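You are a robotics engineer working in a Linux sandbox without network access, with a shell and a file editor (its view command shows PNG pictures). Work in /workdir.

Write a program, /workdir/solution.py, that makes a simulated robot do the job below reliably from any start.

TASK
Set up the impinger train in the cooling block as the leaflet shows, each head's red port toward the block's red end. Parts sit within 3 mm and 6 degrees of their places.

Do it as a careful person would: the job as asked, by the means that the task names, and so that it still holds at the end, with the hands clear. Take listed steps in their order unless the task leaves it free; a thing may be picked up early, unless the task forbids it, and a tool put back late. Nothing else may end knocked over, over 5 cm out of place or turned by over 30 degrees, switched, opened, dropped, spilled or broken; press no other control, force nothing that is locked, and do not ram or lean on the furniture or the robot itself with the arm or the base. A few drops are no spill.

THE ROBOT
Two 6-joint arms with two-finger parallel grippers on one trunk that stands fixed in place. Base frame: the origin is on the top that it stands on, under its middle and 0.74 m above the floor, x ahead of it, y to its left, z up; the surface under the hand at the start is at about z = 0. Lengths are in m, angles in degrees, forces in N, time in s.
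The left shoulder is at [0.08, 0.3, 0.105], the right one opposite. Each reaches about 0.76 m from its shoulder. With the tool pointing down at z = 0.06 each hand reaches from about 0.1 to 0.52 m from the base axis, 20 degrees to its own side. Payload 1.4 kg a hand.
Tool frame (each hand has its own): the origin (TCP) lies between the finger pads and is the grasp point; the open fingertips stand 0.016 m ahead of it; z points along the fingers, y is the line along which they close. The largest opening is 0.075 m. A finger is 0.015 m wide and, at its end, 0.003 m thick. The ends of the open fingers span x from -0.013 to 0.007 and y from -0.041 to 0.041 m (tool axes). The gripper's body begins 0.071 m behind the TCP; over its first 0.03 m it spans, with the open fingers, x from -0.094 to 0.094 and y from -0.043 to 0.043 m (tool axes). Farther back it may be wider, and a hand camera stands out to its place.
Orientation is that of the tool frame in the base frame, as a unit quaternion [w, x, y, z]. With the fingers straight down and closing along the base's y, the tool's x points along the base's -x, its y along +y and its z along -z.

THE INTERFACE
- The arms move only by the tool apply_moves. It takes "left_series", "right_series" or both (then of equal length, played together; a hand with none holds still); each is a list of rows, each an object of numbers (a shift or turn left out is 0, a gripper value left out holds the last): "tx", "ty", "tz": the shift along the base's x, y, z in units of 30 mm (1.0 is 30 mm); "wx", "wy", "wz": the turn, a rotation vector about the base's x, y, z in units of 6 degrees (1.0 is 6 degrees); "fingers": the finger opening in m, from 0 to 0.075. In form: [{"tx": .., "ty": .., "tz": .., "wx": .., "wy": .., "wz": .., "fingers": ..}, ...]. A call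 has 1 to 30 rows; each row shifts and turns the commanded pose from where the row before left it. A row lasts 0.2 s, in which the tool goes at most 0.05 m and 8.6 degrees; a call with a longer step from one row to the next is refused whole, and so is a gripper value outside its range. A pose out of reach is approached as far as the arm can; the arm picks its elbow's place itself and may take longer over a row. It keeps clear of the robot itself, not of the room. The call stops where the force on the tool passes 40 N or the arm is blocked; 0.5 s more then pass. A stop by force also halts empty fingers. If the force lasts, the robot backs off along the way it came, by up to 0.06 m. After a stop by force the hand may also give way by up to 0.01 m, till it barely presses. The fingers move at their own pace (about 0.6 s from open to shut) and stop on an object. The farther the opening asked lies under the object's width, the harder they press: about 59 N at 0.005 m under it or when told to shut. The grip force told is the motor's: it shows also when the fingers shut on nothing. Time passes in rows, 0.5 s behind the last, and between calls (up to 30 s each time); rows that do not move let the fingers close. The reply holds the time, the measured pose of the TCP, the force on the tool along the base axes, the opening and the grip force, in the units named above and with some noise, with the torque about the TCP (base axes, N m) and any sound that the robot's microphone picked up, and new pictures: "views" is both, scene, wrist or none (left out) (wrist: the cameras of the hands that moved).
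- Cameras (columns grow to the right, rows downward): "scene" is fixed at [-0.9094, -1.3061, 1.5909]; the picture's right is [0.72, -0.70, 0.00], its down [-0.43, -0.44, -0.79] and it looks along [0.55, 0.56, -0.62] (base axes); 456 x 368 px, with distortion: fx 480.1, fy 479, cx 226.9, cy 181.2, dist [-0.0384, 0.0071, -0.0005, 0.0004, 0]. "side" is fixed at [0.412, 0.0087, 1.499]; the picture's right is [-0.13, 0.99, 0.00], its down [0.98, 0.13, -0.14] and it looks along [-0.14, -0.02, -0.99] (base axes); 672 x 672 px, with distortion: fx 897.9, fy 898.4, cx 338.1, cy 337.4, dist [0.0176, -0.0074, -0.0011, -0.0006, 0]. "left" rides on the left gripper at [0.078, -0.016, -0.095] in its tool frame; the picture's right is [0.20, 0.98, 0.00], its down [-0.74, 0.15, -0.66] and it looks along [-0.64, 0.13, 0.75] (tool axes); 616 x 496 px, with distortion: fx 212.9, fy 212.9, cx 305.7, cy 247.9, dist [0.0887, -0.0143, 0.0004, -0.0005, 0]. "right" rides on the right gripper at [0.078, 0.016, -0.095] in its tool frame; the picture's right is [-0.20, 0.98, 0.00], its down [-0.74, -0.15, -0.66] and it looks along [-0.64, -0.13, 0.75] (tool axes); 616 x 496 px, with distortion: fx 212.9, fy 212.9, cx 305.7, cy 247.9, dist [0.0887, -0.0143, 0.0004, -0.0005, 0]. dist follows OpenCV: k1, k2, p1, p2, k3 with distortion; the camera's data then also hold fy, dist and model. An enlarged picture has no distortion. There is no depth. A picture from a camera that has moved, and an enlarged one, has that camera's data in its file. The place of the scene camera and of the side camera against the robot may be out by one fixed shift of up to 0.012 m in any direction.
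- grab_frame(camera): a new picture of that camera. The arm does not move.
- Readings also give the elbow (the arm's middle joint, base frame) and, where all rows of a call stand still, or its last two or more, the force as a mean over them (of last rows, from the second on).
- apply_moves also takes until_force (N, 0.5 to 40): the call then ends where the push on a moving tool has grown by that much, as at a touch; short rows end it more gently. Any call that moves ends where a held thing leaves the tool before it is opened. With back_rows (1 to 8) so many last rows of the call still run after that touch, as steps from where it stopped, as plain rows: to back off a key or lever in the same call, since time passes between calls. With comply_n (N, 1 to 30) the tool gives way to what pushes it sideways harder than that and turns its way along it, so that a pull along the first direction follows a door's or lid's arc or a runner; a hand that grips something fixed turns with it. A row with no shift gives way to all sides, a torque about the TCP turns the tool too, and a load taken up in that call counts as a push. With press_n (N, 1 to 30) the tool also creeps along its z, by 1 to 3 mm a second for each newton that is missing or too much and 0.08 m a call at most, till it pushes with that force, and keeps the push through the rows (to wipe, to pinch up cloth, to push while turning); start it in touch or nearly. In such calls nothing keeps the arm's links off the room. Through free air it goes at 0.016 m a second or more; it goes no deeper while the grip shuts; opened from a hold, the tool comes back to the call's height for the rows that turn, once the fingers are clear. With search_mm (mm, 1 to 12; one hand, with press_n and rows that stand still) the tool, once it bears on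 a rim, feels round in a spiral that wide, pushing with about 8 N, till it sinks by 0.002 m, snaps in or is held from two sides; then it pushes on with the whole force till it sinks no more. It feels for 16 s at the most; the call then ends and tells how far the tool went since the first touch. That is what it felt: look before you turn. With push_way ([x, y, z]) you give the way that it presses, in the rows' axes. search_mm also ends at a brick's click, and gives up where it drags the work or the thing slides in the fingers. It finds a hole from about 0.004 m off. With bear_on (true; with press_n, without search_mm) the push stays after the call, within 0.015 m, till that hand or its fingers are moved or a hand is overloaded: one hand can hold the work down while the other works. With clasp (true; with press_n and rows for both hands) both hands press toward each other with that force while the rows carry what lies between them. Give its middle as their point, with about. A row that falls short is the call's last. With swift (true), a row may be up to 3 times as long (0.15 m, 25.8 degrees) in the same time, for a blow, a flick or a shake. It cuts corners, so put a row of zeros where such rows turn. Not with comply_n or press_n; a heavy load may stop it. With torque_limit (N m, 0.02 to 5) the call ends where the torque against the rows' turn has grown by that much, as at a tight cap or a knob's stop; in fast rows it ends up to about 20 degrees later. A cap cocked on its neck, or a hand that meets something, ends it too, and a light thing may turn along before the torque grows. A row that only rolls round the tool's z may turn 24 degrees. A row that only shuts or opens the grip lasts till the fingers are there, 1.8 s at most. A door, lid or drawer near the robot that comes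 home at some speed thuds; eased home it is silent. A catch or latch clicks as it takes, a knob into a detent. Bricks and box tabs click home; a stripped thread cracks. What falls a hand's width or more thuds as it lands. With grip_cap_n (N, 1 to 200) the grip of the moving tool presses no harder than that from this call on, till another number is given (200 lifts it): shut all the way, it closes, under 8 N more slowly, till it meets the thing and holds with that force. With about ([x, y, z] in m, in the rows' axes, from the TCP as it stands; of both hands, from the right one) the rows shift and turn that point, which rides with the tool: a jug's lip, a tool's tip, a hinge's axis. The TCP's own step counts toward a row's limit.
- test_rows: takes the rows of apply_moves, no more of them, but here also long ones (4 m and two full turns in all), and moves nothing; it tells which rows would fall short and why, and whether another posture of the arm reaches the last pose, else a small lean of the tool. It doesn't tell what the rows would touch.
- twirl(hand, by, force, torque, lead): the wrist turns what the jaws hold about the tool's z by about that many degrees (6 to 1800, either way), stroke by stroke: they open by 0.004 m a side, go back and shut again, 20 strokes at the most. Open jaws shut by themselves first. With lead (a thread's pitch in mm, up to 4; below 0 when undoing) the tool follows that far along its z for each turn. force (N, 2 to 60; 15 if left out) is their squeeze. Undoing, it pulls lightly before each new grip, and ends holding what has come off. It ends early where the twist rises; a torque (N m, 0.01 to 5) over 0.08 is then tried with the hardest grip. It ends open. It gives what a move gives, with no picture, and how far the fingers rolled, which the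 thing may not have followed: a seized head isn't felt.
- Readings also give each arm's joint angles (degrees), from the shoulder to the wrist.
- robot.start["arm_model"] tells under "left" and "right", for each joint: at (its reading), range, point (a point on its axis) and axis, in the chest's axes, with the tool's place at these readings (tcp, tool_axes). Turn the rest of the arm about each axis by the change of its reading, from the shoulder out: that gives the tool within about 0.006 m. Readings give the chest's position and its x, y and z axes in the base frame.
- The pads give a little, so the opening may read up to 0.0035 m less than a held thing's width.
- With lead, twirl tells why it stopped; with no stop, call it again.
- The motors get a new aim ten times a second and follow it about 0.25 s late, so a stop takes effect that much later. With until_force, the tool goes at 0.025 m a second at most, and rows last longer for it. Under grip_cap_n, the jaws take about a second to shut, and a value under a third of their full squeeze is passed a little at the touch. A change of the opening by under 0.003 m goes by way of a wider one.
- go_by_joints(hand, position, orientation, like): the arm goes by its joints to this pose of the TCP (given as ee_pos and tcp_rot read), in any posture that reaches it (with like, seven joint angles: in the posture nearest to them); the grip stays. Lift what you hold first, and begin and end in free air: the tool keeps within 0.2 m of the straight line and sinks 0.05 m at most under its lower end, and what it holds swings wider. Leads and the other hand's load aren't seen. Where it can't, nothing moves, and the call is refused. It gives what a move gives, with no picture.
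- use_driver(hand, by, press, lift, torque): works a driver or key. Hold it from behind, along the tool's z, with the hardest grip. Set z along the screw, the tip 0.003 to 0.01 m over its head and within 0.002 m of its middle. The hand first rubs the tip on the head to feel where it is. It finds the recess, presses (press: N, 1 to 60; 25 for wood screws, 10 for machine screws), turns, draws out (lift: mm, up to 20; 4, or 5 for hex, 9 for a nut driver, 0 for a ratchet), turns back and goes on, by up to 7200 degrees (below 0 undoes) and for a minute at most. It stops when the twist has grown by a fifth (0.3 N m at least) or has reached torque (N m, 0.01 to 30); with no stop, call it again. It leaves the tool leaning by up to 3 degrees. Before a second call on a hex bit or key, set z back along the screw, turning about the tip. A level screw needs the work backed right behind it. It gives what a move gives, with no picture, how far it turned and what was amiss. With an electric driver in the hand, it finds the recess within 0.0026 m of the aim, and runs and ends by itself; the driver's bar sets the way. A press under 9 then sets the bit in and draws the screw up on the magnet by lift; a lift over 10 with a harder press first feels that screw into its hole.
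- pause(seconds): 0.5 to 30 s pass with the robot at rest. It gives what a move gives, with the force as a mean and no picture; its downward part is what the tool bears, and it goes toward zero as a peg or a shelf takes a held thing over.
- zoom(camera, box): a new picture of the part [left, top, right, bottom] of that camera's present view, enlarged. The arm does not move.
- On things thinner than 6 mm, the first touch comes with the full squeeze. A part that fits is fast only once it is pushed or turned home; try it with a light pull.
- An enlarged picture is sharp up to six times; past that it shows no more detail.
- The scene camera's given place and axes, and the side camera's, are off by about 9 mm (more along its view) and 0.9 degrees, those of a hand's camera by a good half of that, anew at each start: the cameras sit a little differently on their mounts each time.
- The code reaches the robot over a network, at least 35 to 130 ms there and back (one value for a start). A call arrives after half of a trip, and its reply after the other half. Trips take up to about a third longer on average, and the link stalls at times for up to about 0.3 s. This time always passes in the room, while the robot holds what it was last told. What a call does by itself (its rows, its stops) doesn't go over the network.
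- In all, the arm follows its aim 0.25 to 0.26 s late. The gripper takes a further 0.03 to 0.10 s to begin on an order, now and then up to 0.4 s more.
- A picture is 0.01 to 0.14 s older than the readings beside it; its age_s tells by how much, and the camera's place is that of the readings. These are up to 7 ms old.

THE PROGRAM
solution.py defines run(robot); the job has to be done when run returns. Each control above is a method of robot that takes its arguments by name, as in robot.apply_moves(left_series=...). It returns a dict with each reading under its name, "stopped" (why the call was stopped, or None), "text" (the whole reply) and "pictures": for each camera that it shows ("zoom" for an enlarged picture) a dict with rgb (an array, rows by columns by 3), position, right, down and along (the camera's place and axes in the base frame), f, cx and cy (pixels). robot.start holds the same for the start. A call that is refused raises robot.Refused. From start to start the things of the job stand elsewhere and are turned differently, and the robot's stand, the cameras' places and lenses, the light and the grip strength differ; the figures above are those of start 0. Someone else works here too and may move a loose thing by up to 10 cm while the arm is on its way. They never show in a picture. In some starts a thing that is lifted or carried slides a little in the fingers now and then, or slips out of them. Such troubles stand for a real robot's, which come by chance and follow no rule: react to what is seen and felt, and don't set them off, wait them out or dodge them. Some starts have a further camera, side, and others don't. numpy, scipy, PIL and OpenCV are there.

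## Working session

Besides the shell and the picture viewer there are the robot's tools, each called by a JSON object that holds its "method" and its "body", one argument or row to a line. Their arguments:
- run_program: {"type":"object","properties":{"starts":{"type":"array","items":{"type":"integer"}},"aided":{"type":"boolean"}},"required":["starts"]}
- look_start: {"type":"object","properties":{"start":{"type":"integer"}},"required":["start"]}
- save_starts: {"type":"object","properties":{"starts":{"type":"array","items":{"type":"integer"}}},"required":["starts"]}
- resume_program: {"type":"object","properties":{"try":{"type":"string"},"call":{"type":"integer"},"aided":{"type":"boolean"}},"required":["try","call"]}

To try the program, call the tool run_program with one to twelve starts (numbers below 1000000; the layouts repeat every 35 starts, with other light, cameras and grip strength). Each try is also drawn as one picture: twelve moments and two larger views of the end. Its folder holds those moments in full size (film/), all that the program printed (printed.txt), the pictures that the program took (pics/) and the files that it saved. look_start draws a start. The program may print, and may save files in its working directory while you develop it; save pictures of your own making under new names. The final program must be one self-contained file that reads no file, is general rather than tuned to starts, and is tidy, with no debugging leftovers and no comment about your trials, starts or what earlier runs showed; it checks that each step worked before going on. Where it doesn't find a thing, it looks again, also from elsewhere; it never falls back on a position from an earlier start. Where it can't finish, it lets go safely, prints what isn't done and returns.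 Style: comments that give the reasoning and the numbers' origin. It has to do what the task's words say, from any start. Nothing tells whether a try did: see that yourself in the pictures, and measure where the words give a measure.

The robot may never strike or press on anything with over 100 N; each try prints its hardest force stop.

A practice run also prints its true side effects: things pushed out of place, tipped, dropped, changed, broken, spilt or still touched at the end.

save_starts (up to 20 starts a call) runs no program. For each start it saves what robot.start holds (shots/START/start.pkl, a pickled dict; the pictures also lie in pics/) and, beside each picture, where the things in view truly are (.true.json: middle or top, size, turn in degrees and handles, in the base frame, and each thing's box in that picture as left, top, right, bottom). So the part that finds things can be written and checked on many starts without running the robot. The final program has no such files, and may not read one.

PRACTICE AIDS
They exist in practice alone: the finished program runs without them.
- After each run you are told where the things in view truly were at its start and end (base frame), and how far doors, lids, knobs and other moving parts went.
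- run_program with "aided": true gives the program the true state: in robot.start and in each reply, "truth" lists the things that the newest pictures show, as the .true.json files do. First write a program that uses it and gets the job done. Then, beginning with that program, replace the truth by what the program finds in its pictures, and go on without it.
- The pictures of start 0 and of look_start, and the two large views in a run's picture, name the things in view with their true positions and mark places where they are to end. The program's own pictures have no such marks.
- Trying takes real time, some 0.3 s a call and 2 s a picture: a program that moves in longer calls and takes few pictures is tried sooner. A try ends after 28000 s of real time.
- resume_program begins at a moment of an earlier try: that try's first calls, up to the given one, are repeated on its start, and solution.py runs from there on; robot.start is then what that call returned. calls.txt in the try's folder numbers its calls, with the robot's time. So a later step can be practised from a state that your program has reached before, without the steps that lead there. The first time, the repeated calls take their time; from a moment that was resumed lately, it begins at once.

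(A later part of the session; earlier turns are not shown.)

```bash
cd /workdir; cat src/70_plan.py src/55_room.py
```

```text
# ---------------------------------------------------------------------------
# Choosing grips
# ---------------------------------------------------------------------------

PLAY, LEAST_PLAY = 5 * MM, 3 * MM  # between a part and each finger, before taking it and after leaving it
HOVER = 14 * MM  # over a mouth, before the part has been measured against it
Hold = collections.namedtuple("Hold", "cost arm place tool width opening way_out")


def straight_up(height):
    return np.linspace(EZ * min(height, 36 * MM) / 3, EZ * height, 4)[None]


def ways_out(room, body):
    """The freest few paths (four shifts each) on which a loose part can be lifted away."""
    around_it = turns(30)[:, None, :, 0] * np.array([[0], [30], [60], [90]]) + EZ * np.array([[12], [18], [30], [60]])
    ways = np.r_[straight_up(60 * MM), around_it * MM]
    now, room = room.for_load(body.kind, body.pose), room.for_load(body.kind, shifted(body.pose, ways))
    worth = np.minimum(room, 12 * MM).sum(1) + 8 * MM * (np.arange(len(ways)) == 0)
    worth -= (room.min(1) < min(now - 1.5 * MM, 0)) | (room[:, -1] < 3 * MM)
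    return ways[np.argsort(-worth)[:np.clip((worth > worth.max() - 4 * MM).sum(), 1, 3)]]


class Holds:
    """The costs of all grips of one arm on a part, for each of the poses that count as one place.

    They start as lower bounds; the costly check for obstacles is made only for those in the running.
    """

    def __init__(self, room, places, place_costs, grips, widths, play, ways, spoilt):
        self.room, self.places, self.widths, self.play, self.ways = room, places, widths, play, ways
        self.tools = places[:, None] @ grips
        sight = unit((self.tools @ room.arm.mount)[..., :3, 3] - self.tools[..., :3, 3])
        self.base = place_costs[:, None] + 0.8 * ramp(sight[..., 2], 0.45, -0.3)  # the camera should look down on the work
        for tool in spoilt:
            self.base += np.exp(-norm(self.tools[..., :3, 3] - tool[:3, 3]) / 0.02
                                - np.sum((self.tools - tool)[..., :3, :3] ** 2, (-1, -2)) / 0.3)
        self.cost = self.base + self.strain(room.arm.chain.solve(self.tools)[1])
        self.way = np.full(self.cost.shape, -1)  # which way out is best, once checked

    @staticmethod
    def strain(reach):
        return np.where(reach > 3 * DEG, ramp(reach, 18 * DEG, 3 * DEG) ** 2, np.inf)

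    @classmethod
    def hindrance(cls, room, tools, openings):
        """A cost for having the hand at these poses, which grows toward the joints' ends and near obstacles."""
        q, reach = room.arm.chain.solve(tools)
        cost = cls.strain(reach)
        can = np.isfinite(cost)
        if can.any():
            things, bench = room.for_arm(q[can], np.broadcast_to(openings, can.shape)[can])
            cost[can] += np.where((things > 1 * MM) & (bench > 0.5 * MM),
                                  2 * ramp(things, 9 * MM, 1 * MM) ** 2 + ramp(bench, 5 * MM, 0.5 * MM) ** 2, np.inf)
        return cost

    def check(self, grips):
        """Check the best few unchecked entries of these grips: at the part, backing off from it, and lifting it."""
        rows = np.argsort(self.cost[:, grips], axis=0, kind="stable")[:3]
        rows, columns = rows.ravel(), np.tile(grips, len(rows))
        new = (self.way[rows, columns] < 0) & np.isfinite(self.cost[rows, columns])
        at = rows[new], columns[new]
        tools, widths = self.tools[at], self.widths[at[1]]
        cost, way = self.hindrance(self.room, tools, widths + 2 * self.play), np.zeros(len(tools), int)
        for share in (1, 0.45):
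            on = np.isfinite(cost)
            back = self.room.arm.chain.backed(tools[on], share * BACK_OFF)
            cost[on] = np.maximum(cost[on], self.hindrance(self.room, back, widths[on] + 2 * self.play))
        on = np.isfinite(cost)
        out = self.hindrance(self.room, shifted(tools[on, None, None], self.ways), widths[on, None, None]).max(2)
        cost[on], way[on] = np.maximum(cost[on], out.min(1)), out.argmin(1)
        self.cost[at], self.way[at] = self.base[at] + cost, way

    def hold(self, grip, cost):
        """The best entry of a grip, or None while that is unchecked."""
        row = self.cost[:, grip].argmin()
        if self.way[row, grip] < 0:
            return None
        return Hold(cost, self.room.arm, self.places[row], self.tools[row, grip], self.widths[grip],
                    self.widths[grip] + 2 * self.play, self.ways[self.way[row, grip]])


def least_costs(grip_costs, *places):
    return grip_costs + sum(holds.cost.min(0) for holds in places)


def cheapest(grip_costs, *places):
    """The Hold at the first of some places whose grip serves best at all of them, or None."""
    for _ in range(400):
        total = least_costs(grip_costs, *places)
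        grips = np.argsort(total)[:min(10, np.isfinite(total).sum())]
        if not len(grips):
            break
        unchecked = [holds for holds in places if not holds.hold(grips[0], 0)]
        if not unchecked:
            return places[0].hold(grips[0], total[grips[0]])
        unchecked[0].check(grips)
    return None


def best_of(holds):
    return min(filter(None, holds), key=lambda hold: hold.cost, default=None)


class Planner:
    """Finds grips that serve both where a part lies and where it is to go."""

    def __init__(self, bench):
        self.bench, self.train = bench, [bench.block]
        self.spoilt, self.meant_for = [], {}  # tool poses that have failed; the spot that a part was taken for

    def loose(self):
        return [thing for thing in self.bench.things if thing.kind in PARTS and thing not in self.train]

    def foreseen(self, step):
        """The train as it will be when that step is due."""
        train = list(self.train)
        for earlier in STEPS[len(train) - 1:STEPS.index(step)]:
            train.append(Body(earlier.kind, earlier.seat(train)))
        return train

    def last_step_of(self, body):
        return [step for step in STEPS if step.kind is body.kind][-1]

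    def socket_of(self, body):
        """The step in whose mouth the body stands, well or badly, or None."""
        for step in STEPS[:len(self.train)]:
            if step.kind.shape.radius == body.shape.radius and body.pose[2, 2] > 0.9:
                off = body.pose[:3, 3] - step.seat(self.train)[:3, 3]
                if norm(off[:2]) < 10 * MM and -5 * MM < off[2] < step.clears:
                    return step
        return None

    def holds(self, room, body, places, ways, costs=0.0, held=False, play=LEAST_PLAY):
        arm = room.arm
        grips, widths = (arm.grip[None], np.array([arm.width])) if held else (body.kind.grips, body.kind.widths)
        return Holds(room, places, costs + np.zeros(len(places)), grips, widths, play, ways, self.spoilt)

    def where_it_lies(self, arm, body, things=None):
        room, step = self.bench.room(arm, self.bench.others(body) if things is None else things), self.socket_of(body)
        ways = straight_up(step.clears + HOVER) if step else ways_out(room, body)
        return self.holds(room, body, body.pose @ body.kind.alike, ways, play=PLAY)

    def where_it_goes(self, arm, body, step, held=False):
        train = self.foreseen(step)
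        room = self.bench.room(arm, self.bench.others(body, *self.train) + train)
        seat, variants, costs = step.seat(train), body.kind.alike, 0.0
        if body.kind is HEAD:
            # A head may go in facing the wrong way and be turned afterwards.
            variants, wrong = pose(ROUND), np.abs(wrap(np.arange(len(ROUND)) * 15 * DEG))
            costs = np.where(wrong < 1 * DEG, 0, 0.4 + 0.5 * wrong)
        return self.holds(room, body, seat @ variants, straight_up(step.clears + HOVER), costs, held)

    def direct(self, body, step):
        """The Hold with which to take a loose part straight to its seat, or None."""
        return best_of(cheapest(body.kind.grip_costs, self.where_it_lies(arm, body), self.where_it_goes(arm, body, step))
                       for arm in self.bench.arms)

    def askew(self, head):
        """The angle by which a seated head's red port misses the block's red end."""
        return gap(self.train[0].pose, head.pose)[5]

    def twist(self, head):
        """The Hold with which to turn a seated head all or part of the way, or None. Its way out is the angle."""
        wrong, square = self.askew(head), np.isin(np.round(HEAD.widths / MM), (21, 42))
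        angles = np.r_[2 * np.pi * np.sign(wrong), wrong * np.array([0, 0.2, 0.35, 0.5, 0.65, 0.8])] - wrong
        left = np.abs(wrap(wrong + angles))
        places = head.pose @ pose(axis_rot(2, angles[:, None] * np.linspace(0, 1, 9)))
        tools, widths, holds = places[:, :, None] @ HEAD.grips[square], HEAD.widths[square], []
        for arm, play in itertools.product(self.bench.arms, (2 * PLAY, PLAY, LEAST_PLAY)):
            room = self.bench.room(arm, self.bench.others(head))
            cost = np.where((arm.chain.solve(tools)[1] > 3 * DEG).all(1), 0, np.inf)
            for poses, more in ((tools[:, ::8], 2 * play), (arm.chain.backed(tools[:, ::8]), 2 * play), (tools, 0)):
                turn, grip = np.nonzero(np.isfinite(cost))
                hindrance = Holds.hindrance(room, poses[turn, :, grip], widths[grip, None] + more)
                cost[turn, grip] = np.maximum(cost[turn, grip], hindrance.max(1))
            cost += (self.holds(room, head, head.pose[None], None).base[0] + HEAD.grip_costs)[square] + 0.5 * (play < PLAY)
            cost += (np.where(left < 0.1 * DEG, 0, 0.8 + 0.5 * left) + 0.1 * np.abs(angles))[:, None]
            turn, grip = np.unravel_index(cost.argmin(), cost.shape)
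            if np.isfinite(cost.min()):
                holds.append(Hold(cost.min(), arm, places[turn, -1], tools[turn, 0, grip], widths[grip],
                                  widths[grip] + 2 * play, angles[turn]))
        return best_of(holds)

    def free_spots(self, body, room=None):
        """Random steady poses on the open bench between the robot and the block; for a held part, those it can reach."""
        rng, kind = self.bench.rng, body.kind
        x, y, _ = self.train[0].middle
        steady = kind.steady
        if abs(body.pose[2, 2]) < 0.5:  # what was found lying may be left as it lay
            steady = np.r_[steady, kind.on_bench([turns(30) @ body.pose[:3, :3]])]
        places = steady[rng.integers(len(steady), size=3000 if room else 600)]
        middles = rng.uniform([0.12, y - 0.4, 0], [x + 0.06, y + 0.4, 0], (len(places), 3))
        places = shifted(places, middles - (places[:, :3, :3] @ kind.shape.middle) * [1, 1, 0])
        if room:
            places = np.r_[self.meant_for.get(body, places[:0]), places]
            places = places[room.arm.chain.solve(places[:, None] @ kind.alike @ room.arm.grip)[1].max(1) > 3 * DEG][:600]
        feet = [Bulk(arm.balls(arm.q, 0.0)[:Room.FOOT] + [0, 0, 0, 0.08]) for arm in self.bench.arms]
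        free = clearance(placed(places, kind.shape.balls), self.bench.others(room and body) + feet).min(1, initial=FAR) >= FAR
        return places[free][:90]

    def by_way_of_bench(self, body, step):
        """The Hold with which to take a part that has to be put down again, or, if held, to put it down; or None."""
        holder = next((arm for arm in self.bench.arms if arm.load is body), None)
        costs, up = body.kind.grip_costs, straight_up(50 * MM)
        rooms = [self.bench.room(arm, self.bench.others(body, *self.train) + self.foreseen(step)) for arm in self.bench.arms]
        ends = [self.where_it_goes(room.arm, body, step) for room in rooms]
        starts = [] if holder else [self.where_it_lies(room.arm, body) for room in rooms]
        if not holder and not best_of(cheapest(costs, start) for start in starts):
            return None
        options = []
        for spot in self.free_spots(body, next((room for room in rooms if room.arm is holder), None)):
            places = spot @ body.kind.alike
            between = [self.holds(room, body, places, up, play=PLAY) for room in rooms]
            first = [(costs, *pair) for pair in zip(starts, between)]
            first += [(np.zeros(1), self.holds(room, body, places, up, held=True)) for room in rooms if room.arm is holder]
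            options.append((first, [(costs, *pair) for pair in zip(between, ends)], spot))

        def bound(option):
            # Where no spot leads on to the seat, any other spot is a fresh chance.
            first, second = (min(least_costs(*leg).min() for leg in legs) for legs in option[:2])
            return first + min(second, 12)

        best, good_enough = None, np.inf
        for _ in range(min(len(options), 40)):
            first, second, spot = options.pop(int(np.argmin([bound(option) for option in options])))
            if bound((first, second)) >= good_enough:
                break
            hold = best_of(cheapest(*leg) for leg in first)
            if hold:
                onward = best_of(cheapest(*leg) for leg in second)
                hold = hold._replace(cost=hold.cost + (onward.cost if onward else 12))
                if not best or hold.cost < best.cost:
                    best, self.meant_for[body] = hold, spot[None]
                good_enough = min(good_enough, best.cost) - 0.15
        return best

    def fetch(self, parts, step):
        """The part to take next for a step and the Hold on it, or None. A detour by the bench counts as 1."""
        found = [(hold.cost, body, hold) for body in parts if (hold := self.direct(body, step))]
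        if min([cost for cost, _, _ in found], default=np.inf) > 3:
            found += [(hold.cost + 1, body, hold) for body in parts if (hold := self.by_way_of_bench(body, step))]
        return min(found, key=lambda entry: entry[0])[1:] if found else None

    def will_be_walled_in(self, body):
        """Whether the train will stand in the way of taking this part when its turn comes."""
        fixed = self.bench.others(*self.loose(), *self.train)

        def cost(train):
            hold = best_of(cheapest(body.kind.grip_costs, self.where_it_lies(arm, body, fixed + train)) for arm in self.bench.arms)
            return hold.cost if hold else np.inf

        return self.train[0].distance(body.corners).min() < 0.15 and cost(self.foreseen(self.last_step_of(body))) > cost(self.train) + 1.2

    def lies_over_block(self, body):
        over = np.abs(apply(inverse(self.train[0].pose), placed(body.pose, body.shape.balls)[:, :3]))
        return ((over[:, 0] < 0.135) & (over[:, 1] < 0.025)).any() and not self.socket_of(body)


# ---------------------------------------------------------------------------
# Keeping clear
# ---------------------------------------------------------------------------

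FAR = 25 * MM  # clearances are not told apart beyond this


class Bulk:
    """Balls as an obstacle."""

    def __init__(self, balls):
        self.balls = balls
        self.corners = np.r_[balls[:, :3] - balls[:, 3:], balls[:, :3] + balls[:, 3:]]

    def distance(self, points):
        return (cdist(points, self.balls[:, :3]) - self.balls[:, 3]).min(1)


def slab(low, high):
    """A box (corners in m) to keep out of."""
    shape = Shape().box(np.add(low, high) / (2 * MM), np.subtract(high, low) / MM).dabs([[0, 0, 0]], ANY)
    return Body(Kind("space", shape, ONE_WAY, []), pose())


def clearance(balls, obstacles):
    """How far each ball is from the nearest obstacle."""
    flat = balls.reshape(-1, 4)
    x, y, z, radius = np.ascontiguousarray(flat.T)
    room = np.full(len(flat), FAR)
    if len(flat):
        reach = radius + FAR
        low, high = np.array([x, y, z]) - reach, np.array([x, y, z]) + reach
        lowest, highest = low.min(1), high.max(1)
        for obstacle in obstacles:
            corners = obstacle.corners
            a, b = corners.min(0), corners.max(0)
            if (highest > a).all() and (lowest < b).all():
                near = np.flatnonzero(((high > a[:, None]) & (low < b[:, None])).all(0))
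                if len(near):
                    room[near] = np.minimum(room[near], obstacle.distance(flat[near, :3]) - radius[near])
    return room.reshape(balls.shape[:-1])


class Room:
    """What one arm has to keep clear of: the things, the bench, the other arm and itself."""
    FOOT, ARM = len(LINKS[0]), sum(map(len, LINKS))

    def __init__(self, arm, obstacles):
        self.arm, self.obstacles = arm, obstacles

    def for_arm(self, q, opening):
        """The arm's least clearance from the things and from the bench, for each posture."""
        balls = self.arm.balls(q, opening)
        hand, column = balls[:, self.ARM::2], balls[:, :self.FOOT + 5]
        own = norm(hand[:, :, None, :3] - column[:, None, :, :3]) - hand[:, :, None, 3] - column[:, None, :, 3]
        balls = balls[:, self.FOOT + 1:]
        balls[:, :-2 * len(FINGER), 3] += 4 * MM  # only the fingers are known to a millimetre
        return (np.minimum(clearance(balls, self.obstacles).min(1), own.min((1, 2))),
                (balls[..., 2] - balls[..., 3]).min(1))

    def for_load(self, kind, poses):
        balls = placed(poses, kind.shape.balls)
        return np.minimum(clearance(balls, self.obstacles), balls[..., 2] - balls[..., 3]).min(-1)

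    def for_others(self, q, opening):
        """The least clearance of the arm and its load from the obstacles alone."""
        balls = self.arm.balls(q, opening or self.arm.opening)
        if self.arm.load:
            balls = np.concatenate([balls, placed(self.arm.chain.tool(q) @ inverse(self.arm.grip), self.arm.load.shape.balls)], 1)
        return clearance(balls, self.obstacles).min(1)

    def on_way(self, q, opening):
        room = np.minimum(*self.for_arm(q, opening))
        if self.arm.load:
            room = np.minimum(room, self.for_load(self.arm.load.kind, self.arm.chain.tool(q) @ inverse(self.arm.grip)))
        return room

    def route(self, goal, opening, rng):
        """Postures that lead from the present one to the goal, or None.

        It is the shortest way through a scatter of postures whose links are
        checked only when they would be used. It keeps 15 mm from everything,
        except that it may open up gradually from a tight start or goal.
        """
        chain, ends = self.arm.chain, np.array([self.arm.q, goal])
        lever = np.array([0.45, 0.45, 0.35, 0.25, 0.18, 0.14])  # m that the hand sweeps for a radian of each joint
        tight = self.on_way(ends, opening) - 1 * MM

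        def free(q):
            needed = np.minimum(15 * MM, (tight + 0.15 * cdist(q * lever, ends * lever)).min(1))
            return (self.on_way(q, opening) > needed) & (chain.solve(chain.tool(q))[1] > -1 * DEG)

        def passable(a, b):
            return free(np.linspace(a, b, 3 + int(norm((b - a) * lever) / (12 * MM)))[1:-1]).all()

        if passable(*ends):
            return [goal]
        for spread in (0.05, 0.09, 0.14):
            between = ends[0] + np.clip(rng.uniform(-0.4, 1.4, (240, 1)), 0, 1) * (ends[1] - ends[0])
            between += rng.normal(size=(240, 6)) * rng.uniform(0.1, 1, (240, 1)) * spread / lever
            between[:, 1] -= rng.uniform(0, 6 * spread, 240)  # leaning the shoulder back lifts the hand
            between = np.clip(between, chain.low + 4 * DEG, chain.high - 4 * DEG)
            nodes = np.r_[ends, between[free(between)]]
            lengths, checked = cdist(nodes * lever, nodes * lever) + 0.04, set()
            for _ in range(150):
                before = dijkstra(lengths, indices=1, return_predecessors=True)[1]
                if before[0] < 0:
                    break
                way = [0]
                while way[-1] != 1:
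                    way.append(before[way[-1]])
                for a, b in zip(way, way[1:]):
                    if (a, b) not in checked and not passable(nodes[a], nodes[b]):
                        lengths[a, b] = lengths[b, a] = np.inf
                        break
                    checked.add((a, b))
                else:
                    return list(nodes[way[1:]])
        return None
```

```bash
cd /workdir; cat src/60_bench.py
```

```text
# ---------------------------------------------------------------------------
# The bench: what is known to lie where, and how to find out
# ---------------------------------------------------------------------------

SURE = 0.72  # true fits have a merit of 0.8 to 1.2, false ones stay under 0.65


def around(points, margin):
    signs = np.r_[np.eye(3), -np.eye(3)]
    return (np.reshape(points, (-1, 1, 3)) + signs * margin).reshape(-1, 3)


def levelled(place):
    """The pose stood upright on the bench."""
    return pose(axis_rot(2, np.arctan2(place[1, 0], place[0, 0])), place[:3, 3] * [1, 1, 0])


class Bench:
    """The arms, the cameras and the things. Its frame is the base frame with z = 0 exactly under the block."""

    def __init__(self, robot):
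        self.rng = np.random.default_rng(0)
        self.arms = [Arm(robot, side) for side in ("left", "right")]
        names = [name for name in ("side", "scene", "left", "right") if name in robot.start["pictures"]]
        self.cameras = [Camera(robot, name, self.arms) for name in names]
        self.things = [Body(MAST, pose())] + [Body(FOOT_PLATE, pose(position=arm.told.foot * [1, 1, 0])) for arm in self.arms]
        # Till the things are found, stay above the tallest of them (a bottle) and near the robot.
        self.unknown = [slab([-1, -2, -1], [2, 2, 0.115]), slab([0.46, -2, -1], [2, 2, 0.3])]
        self.block, self.vantages = None, []

    def camera_of(self, arm):
        return next(camera for camera in self.cameras if camera.arm is arm)

    def others(self, *bodies):
        return [thing for thing in self.things if thing not in bodies]

    def other_arm(self, arm):
        return self.arms[arm is self.arms[0]]

    def nearest_arms(self, point):
        """The free arms, the one that has the point in the middle of its reach first."""
        return sorted((arm for arm in self.arms if not arm.load), key=lambda arm: abs(norm(point - arm.chain.foot) - 0.3))

    def room(self, arm, things=None, other_parked=True):
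        other = self.other_arm(arm)
        balls = other.balls(other.parked if other_parked else other.q, other.opening)
        balls = np.r_[balls[:Room.ARM], balls[Room.ARM::3]] + [0, 0, 0, 25 * MM]
        return Room(arm, (self.others(arm.load) if things is None else things) + self.unknown + [Bulk(balls)])

    def go(self, arm, route, opening):
        """Follow a route that was laid as if the other arm were parked; park that only if it is in the way."""
        room = self.room(arm, [], other_parked=False)
        room.obstacles = room.obstacles[-1:]
        postures = np.concatenate([np.linspace(a, b, 25) for a, b in zip([arm.q, *route], route)])
        if room.for_others(postures, opening).min() < 20 * MM:
            self.park(self.other_arm(arm))
        arm.follow(route, opening)

    def park(self, arm):
        if np.abs(arm.q - arm.parked).max() > 3 * DEG:
            route = self.room(arm, other_parked=False).route(arm.parked, arm.opening, self.rng)
            if route is None:
                raise Trouble(f"the {arm.side} arm cannot make way")
            arm.follow(route)

    def travel(self, arm, goal, opening=None):
        """Bring an arm to a posture by a free route, and its empty fingers to an opening."""
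        for tries in range(4):
            if np.abs(arm.q - goal).max() < 2 * DEG and (tries or opening is None):
                return
            route = self.room(arm).route(goal, opening or arm.opening, self.rng)
            if route is None:
                raise Trouble(f"there is no free way for the {arm.side} arm")
            self.go(arm, route, opening)
        raise Trouble(f"the {arm.side} arm does not get there")

    def take_vantage(self, arm, points, near, far, subjects=(), helping=False):
        """Move a hand's camera to where it sees the points.

        That is from a side that it has not seen them from or, when it helps
        the other hand at its work, from square to that hand's camera.
        """
        camera, middle, room = self.camera_of(arm), points.mean(0), self.room(arm, other_parked=not helping)
        bearing = np.arctan2(*(middle - arm.chain.foot)[1::-1])
        q = self.rng.uniform([-60, -35, 40, -10, -55, -105], [60, 55, 135, 82, 55, 105], (12000, 6)) * DEG
        q[:, 0] += np.clip(bearing, -1.2, 1.2)
        q[0] = arm.q
        tools = arm.chain.tool(q)
        places = tools @ arm.mount
        local = (points[::1 + len(points) // 12] - places[:, None, :3, 3]) @ places[:, :3, :3]
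        across, down = (local[..., k] / np.maximum(local[..., 2], 1e-3) for k in (0, 1))
        sight = places[:, :3, 3] - middle
        # The fingers fill the picture from a fifth of the focal length above its middle downward.
        good = ((np.abs(across) < 1.15) & (down > -0.95) & (down < -0.2)).mean(1)
        good *= (norm(sight) > near) & (norm(sight) < 2 * far) & (unit(sight)[:, 2] > 0.5 - 0.2 * helping) & (tools[:, 2, 3] > 0.05)
        good[good > 0] *= arm.chain.solve(tools[good > 0])[1] > 5 * DEG
        merit = 4 * good - 0.25 * np.abs(q - arm.q).max(1) - ramp(unit(sight)[:, 2], 0.88, 1) - 4 * ramp(norm(sight), far, 2 * far)
        earlier = [(place, posture) for owner, place, posture, spot in self.vantages
                   if owner is arm and norm(spot - middle) < 0.04]
        if helping:
            other = self.other_arm(arm)
            merit += 1.5 * np.abs(np.cross(unit(sight), unit((self.camera_of(other).outlook().eye - middle) * [1, 1, 0]))[:, 2])
            merit[0] += 0.3
        elif earlier:
            merit += np.min([np.minimum(norm(places[:, :3, 3] - place) / 0.3, 0.7) + np.minimum(norm(q - posture), 1.6) / 2
                             for place, posture in earlier], axis=0)
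        best = np.argsort(-merit + 99 * (good <= 0.4))[:min(400, (good > 0.4).sum())]
        if len(best) and helping:  # the other hand still has to move a little
            best = best[Room(arm, [Bulk(other.balls(other.q, other.opening)[::2] + [0, 0, 0, 0.07])]).for_others(q[best], None) > 0]
        best = best[room.on_way(q[best], arm.opening) > 20 * MM][:40 if helping else 20] if len(best) else best
        shown = [1 - camera.outlook(q[k]).blocked(points, self.others(*subjects)).mean() for k in best]
        for k in best[np.argsort(-merit[best] - 4 * np.array(shown))][:2]:
            route = room.route(q[k], arm.opening, self.rng) if k else []
            if route is not None:
                self.vantages.append((arm, places[k, :3, 3], q[k], middle))
                if route:
                    arm.follow(route) if helping else self.go(arm, route, None)
                return True
        return False

    # -- Calibration ---------------------------------------------------------

    def find_mount(self, arm):
        """Where the hand's camera truly sits, from the outline of its open fingers."""
        view = self.camera_of(arm).look(apply(arm.tool, around(FINGERS.shape.edges[:, :3] * [1, 0.8, 1], 6 * MM)))
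        view.pose, view.screens = arm.told_mount, np.zeros((0, 4))
        tries = [Body(FINGERS, pose(position=shift)) for shift in [np.zeros(3), *around(np.zeros(3), 6 * MM)]]
        shares = [support(fit([body], [view], {body: doubt(6, 0.5)}, reach=10 * MM)[0], body)[0] for body in tries]
        NOTE("mount", arm.side, max(shares), gap(pose(), tries[np.argmax(shares)].pose) / U6)
        if max(shares) > 0.7:
            arm.mount = inverse(tries[np.argmax(shares)].pose) @ arm.told_mount
        return max(shares) > 0.7

    def sight_block(self, camera, spot, span):
        """The block as one camera sees it, with the view; or None."""
        view = camera.look(around(self.block.corners, span - 0.15) if self.block else spot + grid((3, 3)).reshape(-1, 2) @ [EX * 0.3, EY * span] - [0.3, span, 0])
        if view is None:
            return None
        if self.block:
            body = self.block.at(self.block.pose)
            share, amount = support(fit([body], [view], {body: doubt(25, 4)}, reach=15 * MM)[0], body)
            NOTE("block", camera.name, share, amount, SHOW(view, [body], "block"))
            if share > 0.58 and amount > 0.6:
                return body, view
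        # A camera that is not yet calibrated puts the bench at a wrong height.
        for floors in ([0], [-25 * MM, -12 * MM, 12 * MM, 25 * MM]):
            for body in [body.at(body.pose @ twin) for body in guesses(BLOCK, view, spot, span, floors, [], 3) for twin in BLOCK.twins]:
                share, amount = support(fit([body], [view], {body: doubt(25, 4)}, reach=12 * MM)[0], body)
                NOTE("block", camera.name, share, amount, SHOW(view, [body], "block"))
                if share > 0.55 and amount > (0.35 if self.block and not camera.arm else 0.6) and colour_match(body, [view], []) > 0.48:
                    return body, view
        return None

    def calibrate(self):
        """Find the block, then learn from pictures of it how the arms and cameras are truly placed."""
        for arm in self.arms:
            # The wrist is near the end of its range: lean the tool outward as it rises.
            outward = unit((arm.tool[:3, 3] - arm.chain.foot) * [1, 1, 0])
            arm.slide(nudged(arm.tool, np.r_[EZ * 0.06 - outward * 0.03, np.cross(outward, EZ) * 0.2]), pace=20 * MM)
            arm.follow([arm.parked], WIDE_OPEN)
        for camera in self.cameras + self.cameras[-2:] * 3:
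            spot = np.array([0.35, 0, 0.04])
            if camera.arm:
                spot[1] = self.rng.uniform(-0.1, 0.3) * camera.arm.way
                self.take_vantage(camera.arm, around(spot, 0.12), 0.3, 0.6)
            seen = self.sight_block(camera, spot, 0.7)
            if seen:
                break
        else:
            raise Trouble("the cooling block is not to be seen")
        self.block = seen[0].at(levelled(seen[0].pose))
        self.things.append(self.block)
        sightings = []
        for arm in self.arms:
            mounted, count = self.find_mount(arm), 0
            for _ in range(14):
                reach = norm(self.block.middle - arm.chain.foot)
                if count < 6 and self.take_vantage(arm, self.block.corners[1:8:2], 0.2, max(0.36, reach - 0.25), [self.block]):
                    mounted = mounted or self.find_mount(arm)
                    seen = self.sight_block(self.camera_of(arm), self.block.middle, 0.17 if count else 0.2)
                    if seen:
                        sightings.append((arm, seen[1].told, inverse(seen[1].pose) @ seen[0].pose))
                        self.adjust(sightings)
                        count += 1
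            if count < 4 or not mounted:
                raise Trouble(f"the {arm.side} arm could not be calibrated")
            self.travel(arm, arm.parked)
        for camera in self.cameras[:-2]:
            seen = self.sight_block(camera, self.block.middle, 0.21)
            if seen:
                body, view = seen
                view.pose = shifted(view.pose, self.block.middle - body.middle)
                fit([self.block], [view], {view: doubt(20, 1.5)}, reach=8 * MM)
                NOTE("fixed", camera.name, gap(camera.place, view.pose) / U6)
                camera.place = view.pose
            else:
                self.cameras.remove(camera)

    def adjust(self, sightings):
        """Fit the joints' slips, the feet's shifts and the block's place to all sightings of the block."""
        first = self.block.pose
        usual = np.r_[np.repeat([0.7 * DEG, 3 * DEG], 3)]  # the wrist's joints are the soft ones

        def misfits(x):
            self.block.pose = nudged(first, np.r_[x[18:20], 0, 0, 0, x[20]])
            rows = []
            for arm, own in zip(self.arms, (x[:9], x[9:18])):
                arm.correct(own[:6], own[6:])
                # In the middle of its range, the hand is where it is read to within some millimetres.
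                q = np.array([0, 25, 75, 80, 0, 0]) * DEG
                rows += [own[:6] / usual, gap(arm.told.tool(q), arm.chain.tool(q + arm.slip))[:3] / (4 * MM)]
            for arm, told, seen in sightings:
                tool = arm.camera_pose(told) @ inverse(arm.mount)
                rows.append(gap(tool, self.block.pose @ inverse(arm.mount @ seen)) / np.repeat([1 * MM, 0.25 * DEG], 3))
            return np.concatenate(rows)

        begin = np.concatenate([np.r_[arm.slip, arm.chain.foot - arm.told.foot] for arm in self.arms] + [np.zeros(3)])
        left = misfits(least_squares(misfits, begin, x_scale=0.01, loss="soft_l1", f_scale=2, ftol=1e-4, max_nfev=30).x)
        NOTE("adjust", len(sightings), np.sqrt(np.mean(left[18:].reshape(-1, 6) ** 2, 0)), self.block.pose[:3, 3] / MM)

    # -- Measuring and searching ---------------------------------------------

    def shown(self, view, body):
        """The share of a body's outline that a camera has in sight."""
        points = apply(body.pose, body.shape.contour(apply(inverse(body.pose), view.eye), 4)[0])
        return (view.holds(view.project(points)) & ~view.blocked(points, self.others(body))).mean()

    def views_of(self, bodies, count, margin=8 * MM, points=None, skip=()):
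        """Enlarged pictures of the bodies from the cameras that see them best as they stand."""
        worth = {}
        for camera in self.cameras:
            outlook = camera.outlook()
            shares = [self.shown(outlook, body) for body in bodies]
            if camera not in skip and shares[0] > 0.3 and min(shares) > 0.15:
                worth[camera] = shares[0] * min(outlook.scale(bodies[0].middle), 700)
        if points is None:
            points = around(np.concatenate([body.corners for body in bodies]), margin)
        views = [camera.look(points) for camera in sorted(worth, key=worth.get, reverse=True)[:count]]
        return [view for view in views if view]

    def merit(self, body, views, found, others):
        """How sure it is that a loose thing lies as fitted: about 1 if it does, under SURE if not."""
        if any(other.kind is body.kind and norm(other.middle - body.middle) < 0.3 * body.shape.radius
               and other.pose[:3, 2] @ body.pose[:3, 2] > 0.8 for other in others):
            return 0.0
        share, amount = support(found, body)
        balls = placed(body.pose, body.shape.balls)
        solid = [other for other in others if other.kind not in (RACK, BLOCK, *BOTTLES)]
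        sunk = (np.minimum(clearance(balls, solid), balls[:, 2]) < -5 * MM).mean()
        floats = np.minimum(clearance(balls, others), balls[:, 2]).min()
        return (share / body.kind.crisp * (0.3 + 0.7 * colour_match(body, views, others)) * ramp(amount, 0.1, 0.55)
                * ramp(sunk, 0.3, 0.1) * (1 - 0.3 * ramp(floats, 8 * MM, 16 * MM)))

    def best_fit(self, options, views, others, reach, tie=doubt([8, 8, 2], 15), tracked=False):
        """Fit each of some poses of a thing to the views: the best one's merit, and itself.

        For a thing that is being tracked, and so is known to be about there, only its edges count.
        """
        places, results = [view.pose for view in views], [(0.0, None)]
        for body in options:
            loose = tie if body.kind in PARTS else doubt([20, 20, 1], [0.2, 0.2, 10])
            found, _ = fit([body], views, {view: doubt(3, 0.1) for view in views[1:]} | {body: loose}, others, reach)
            share, amount = support(found, body)
            results.append((share / body.kind.crisp * ramp(amount, 0.04, 0.2) if tracked
                            else self.merit(body, views, found, others), body))
            for view, place in zip(views, places):
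                view.pose = place
        return max(results, key=lambda result: result[0])

    def shaken(self, body, twin):
        """A nearby pose to start a fit from. It turns about the bulk of the thing, which the picture pins down best."""
        pivot = pose(position=np.median(body.corners, axis=0))
        step = self.rng.normal(size=6) * np.repeat([3 * MM, 12 * DEG], 3)
        return body.at(nudged(pivot, step) @ inverse(pivot) @ body.pose @ twin)

    def make_out(self, kind, views, spot, others, believed=None):
        """The best pose for a thing near a spot, and its merit. The first view is searched, the rest back it up."""
        sight = np.linspace(at_height(views[0], unit(spot - views[0].eye), 0), spot + 0.12 * unit(views[0].eye - spot), 16)
        floors = [0] + [thing.corners[:, 2].max() - sunk for thing in others for sunk in (0, 10 * MM)
                        if thing.kind in (BLOCK, RACK) and thing.distance(sight).min() < 0.4 * kind.shape.radius]
        options = guesses(kind, views[0], spot, 1.2 * kind.shape.radius + 10 * MM, floors, others, 4)
        if believed:
            options += [believed.at(believed.pose) for _ in range(2)]
            fit(options[-1:], views[:1], {options[-1]: doubt([6, 6, 2], 1)}, others, 10 * MM)
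        merit, body = self.best_fit(options, views[:1], others, 2.5 * kind.fine)
        if merit < 0.3:
            return merit, body
        for tries in range(4):
            options = [self.shaken(body, twin) if tries else body.at(body.pose @ twin) for twin in kind.twins]
            merit, body = max((merit, body), self.best_fit(options, views[:1], others, (3.5 + 3 * tries) * MM),
                              key=lambda result: result[0])
            if merit > 0.88 or not believed:
                break
        for view in views[1:]:  # two cameras disagree by some millimetres
            fit([body], [view], {view: doubt(5, 0.05)}, others, 9 * MM)
        results = [(0.85 * merit, body), self.best_fit([body.at(body.pose)], views, others, 2.5 * MM)]
        if body.pose[2, 2] > np.cos(12 * DEG):  # what stands nearly upright most likely stands upright
            upright = shifted(levelled(body.pose), body.middle - apply(levelled(body.pose), body.shape.middle))
            merit, body = self.best_fit([body.at(upright)], views, others, 3.5 * MM, doubt([8, 8, 2], [0.15, 0.15, 15]))
            results.append((1.1 * merit, body))
        return max(results, key=lambda result: result[0])

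    def look_round(self, camera, kind, spot):
        return camera.look(around(spot, 1.3 * kind.shape.radius + 20 * MM))

    def inspect(self, body, earlier=()):
        """Bring a hand's camera close to a thing and measure it anew. Returns whether it is there."""
        views, doubts = list(earlier), 0
        for arm in self.nearest_arms(body.middle) * 3:
            if doubts < 3 and self.take_vantage(arm, around(body.corners, 8 * MM), 0.15, 0.3, [body]):
                view = self.look_round(self.camera_of(arm), body.kind, body.middle)
                if view:
                    views = [view] + views[:1]
                    merit, seen = self.make_out(body.kind, views, body.middle, self.others(body), body)
                    NOTE("  inspect", arm.side, merit, seen and [SHOW(v, [seen], "+%.2f" % merit, self.others(body)) for v in views])
                    if merit > 0.45:
                        body.pose = seen.pose
                    if merit > SURE:
                        return True
                    doubts += 3 if merit < 0.45 and self.shown(view, body) > 0.7 else 1
        return False

    def confirm(self, fixture):
        """Like inspect(), for the rack and the stand."""
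        for arm in self.nearest_arms(fixture.middle) * 2:
            if self.take_vantage(arm, fixture.corners, 0.25, 0.45, [fixture]):
                view = self.camera_of(arm).look(around(fixture.corners, 25 * MM))
                options = [fixture.at(fixture.pose @ pose(position=EX * by * MM)) for by in (0, -15, 15)]
                merit, seen = self.best_fit(options, [view], self.others(fixture), 14 * MM) if view else (0, None)
                NOTE("  confirm", fixture.kind.name, merit, seen and gap(fixture.pose, seen.pose) / U6, seen and SHOW(view, [seen], "%.2f" % merit, self.others(fixture)))
                if merit > SURE:
                    fixture.pose = seen.pose
                    return True
        return False

    def examine(self, kind, camera, spot):
        """Look at a spot for a thing of this kind, and take it in if a close look bears that out."""
        view = self.look_round(camera, kind, spot)
        if view is None:
            return None
        merit, body = self.make_out(kind, [view], spot, self.things)
        NOTE("examine", kind.name, camera.name, spot / MM, merit, body and SHOW(view, [body], "%.2f" % merit, self.things))
        return (body, view) if merit > 0.5 else None

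    def missing(self):
        wanted = [LEAFLET, RACK, STAND] + sorted(PARTS, key=lambda kind: kind is HEAD)
        for thing in self.things:
            if thing.kind in wanted:
                wanted.remove(thing.kind)
        return wanted

    def scan(self, camera, middle, half, thorough):
        """Search a stretch of the bench with one camera for whatever is missing."""
        view = camera.look(middle + (grid((3, 3)).reshape(-1, 2) - 1) * (half + 0.1) @ [EX, EY])
        leads = []
        for kind in dict.fromkeys(self.missing()) if view else ():
            if kind not in PARTS:
                options = [body for body in guesses(kind, view, middle, 0.45, [0], self.things, 30)
                           if body.middle[0] > 0.1 and abs(body.middle[1] - self.block.middle[1]) < 0.5]
                merit, body = self.best_fit(options[:5], [view], self.things, 2 * kind.fine)
                NOTE("fixture", kind.name, camera.name, merit, body and SHOW(view, [body], "%.2f" % merit, self.things))
                if merit > 0.9 * SURE:
                    leads.append((body, view))
                    self.things.append(body)
                continue
            # A colour is no news on a known thing, except on the black rack and the bluish stand.
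            plain = (RACK,) if kind.colour == BLUE else (RACK, STAND)
            for spot, strange in colour_spots(kind, view, middle, half, [t for t in self.things if t.kind not in plain]):
                sight = np.linspace(*at_height(view, np.array([unit(spot - view.eye)] * 2), np.array([0, 0.1])), 20)
                taken = any(thing.distance(sight).min() < 4 * MM for thing in self.things
                            if thing.kind in PARTS and (thing.kind.colour == kind.colour or kind is HEAD))
                if kind in self.missing() and (strange or thorough) and not taken:
                    lead = self.examine(kind, camera, spot)
                    if lead:
                        leads.append(lead)
                        self.things.append(lead[0])
        for body, view in sorted(leads, key=lambda lead: lead[0].middle[1]):
            if not (self.inspect(body, [view]) if body.kind in PARTS else body.kind is LEAFLET or self.confirm(body)):
                self.things.remove(body)

    def survey(self, rounds):
        """Look for what is missing; after that, only what lies outside this job's stretch of the bench is unknown."""
        for arm in self.arms:
            self.travel(arm, arm.parked)
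        self.search(rounds)
        if LEAFLET not in self.missing():
            y = self.block.middle[1]
            ends = np.concatenate([[y - 0.4, y + 0.4]] + [thing.corners[:, 1] for thing in self.things if thing.kind in PARTS])
            low, high = ends.min() - 0.08, ends.max() + 0.08
            self.unknown = [slab([-1, -2, -1], [2, low, 0.06]), slab([-1, high, -1], [2, 2, 0.06]),
                            slab([0.45, -2, -1], [2, low - 0.1, 0.3]), slab([0.45, y + 0.6, -1], [2, 2, 0.3]),
                            slab([0.69, -2, -1], [2, 2, 2])]

    def search(self, rounds):
        """Look all over the bench for what is missing, from ever new places and farther out each time."""
        for turn, camera, stretch in itertools.product(range(rounds), self.cameras, (0, -1, 1)):
            half = np.array([0.3, 0.18]) + 0.02 * turn
            middle = np.array([0.33, self.block.middle[1] + stretch * (2 * half[1] - 0.04), 0])
            if not self.missing():
                return
            if camera.arm is None or not camera.arm.load and self.take_vantage(camera.arm, around(middle, 0.15)[[0, 1, 3, 4]], 0.3, 0.5):
                self.scan(camera, middle, half, turn % 2)
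```

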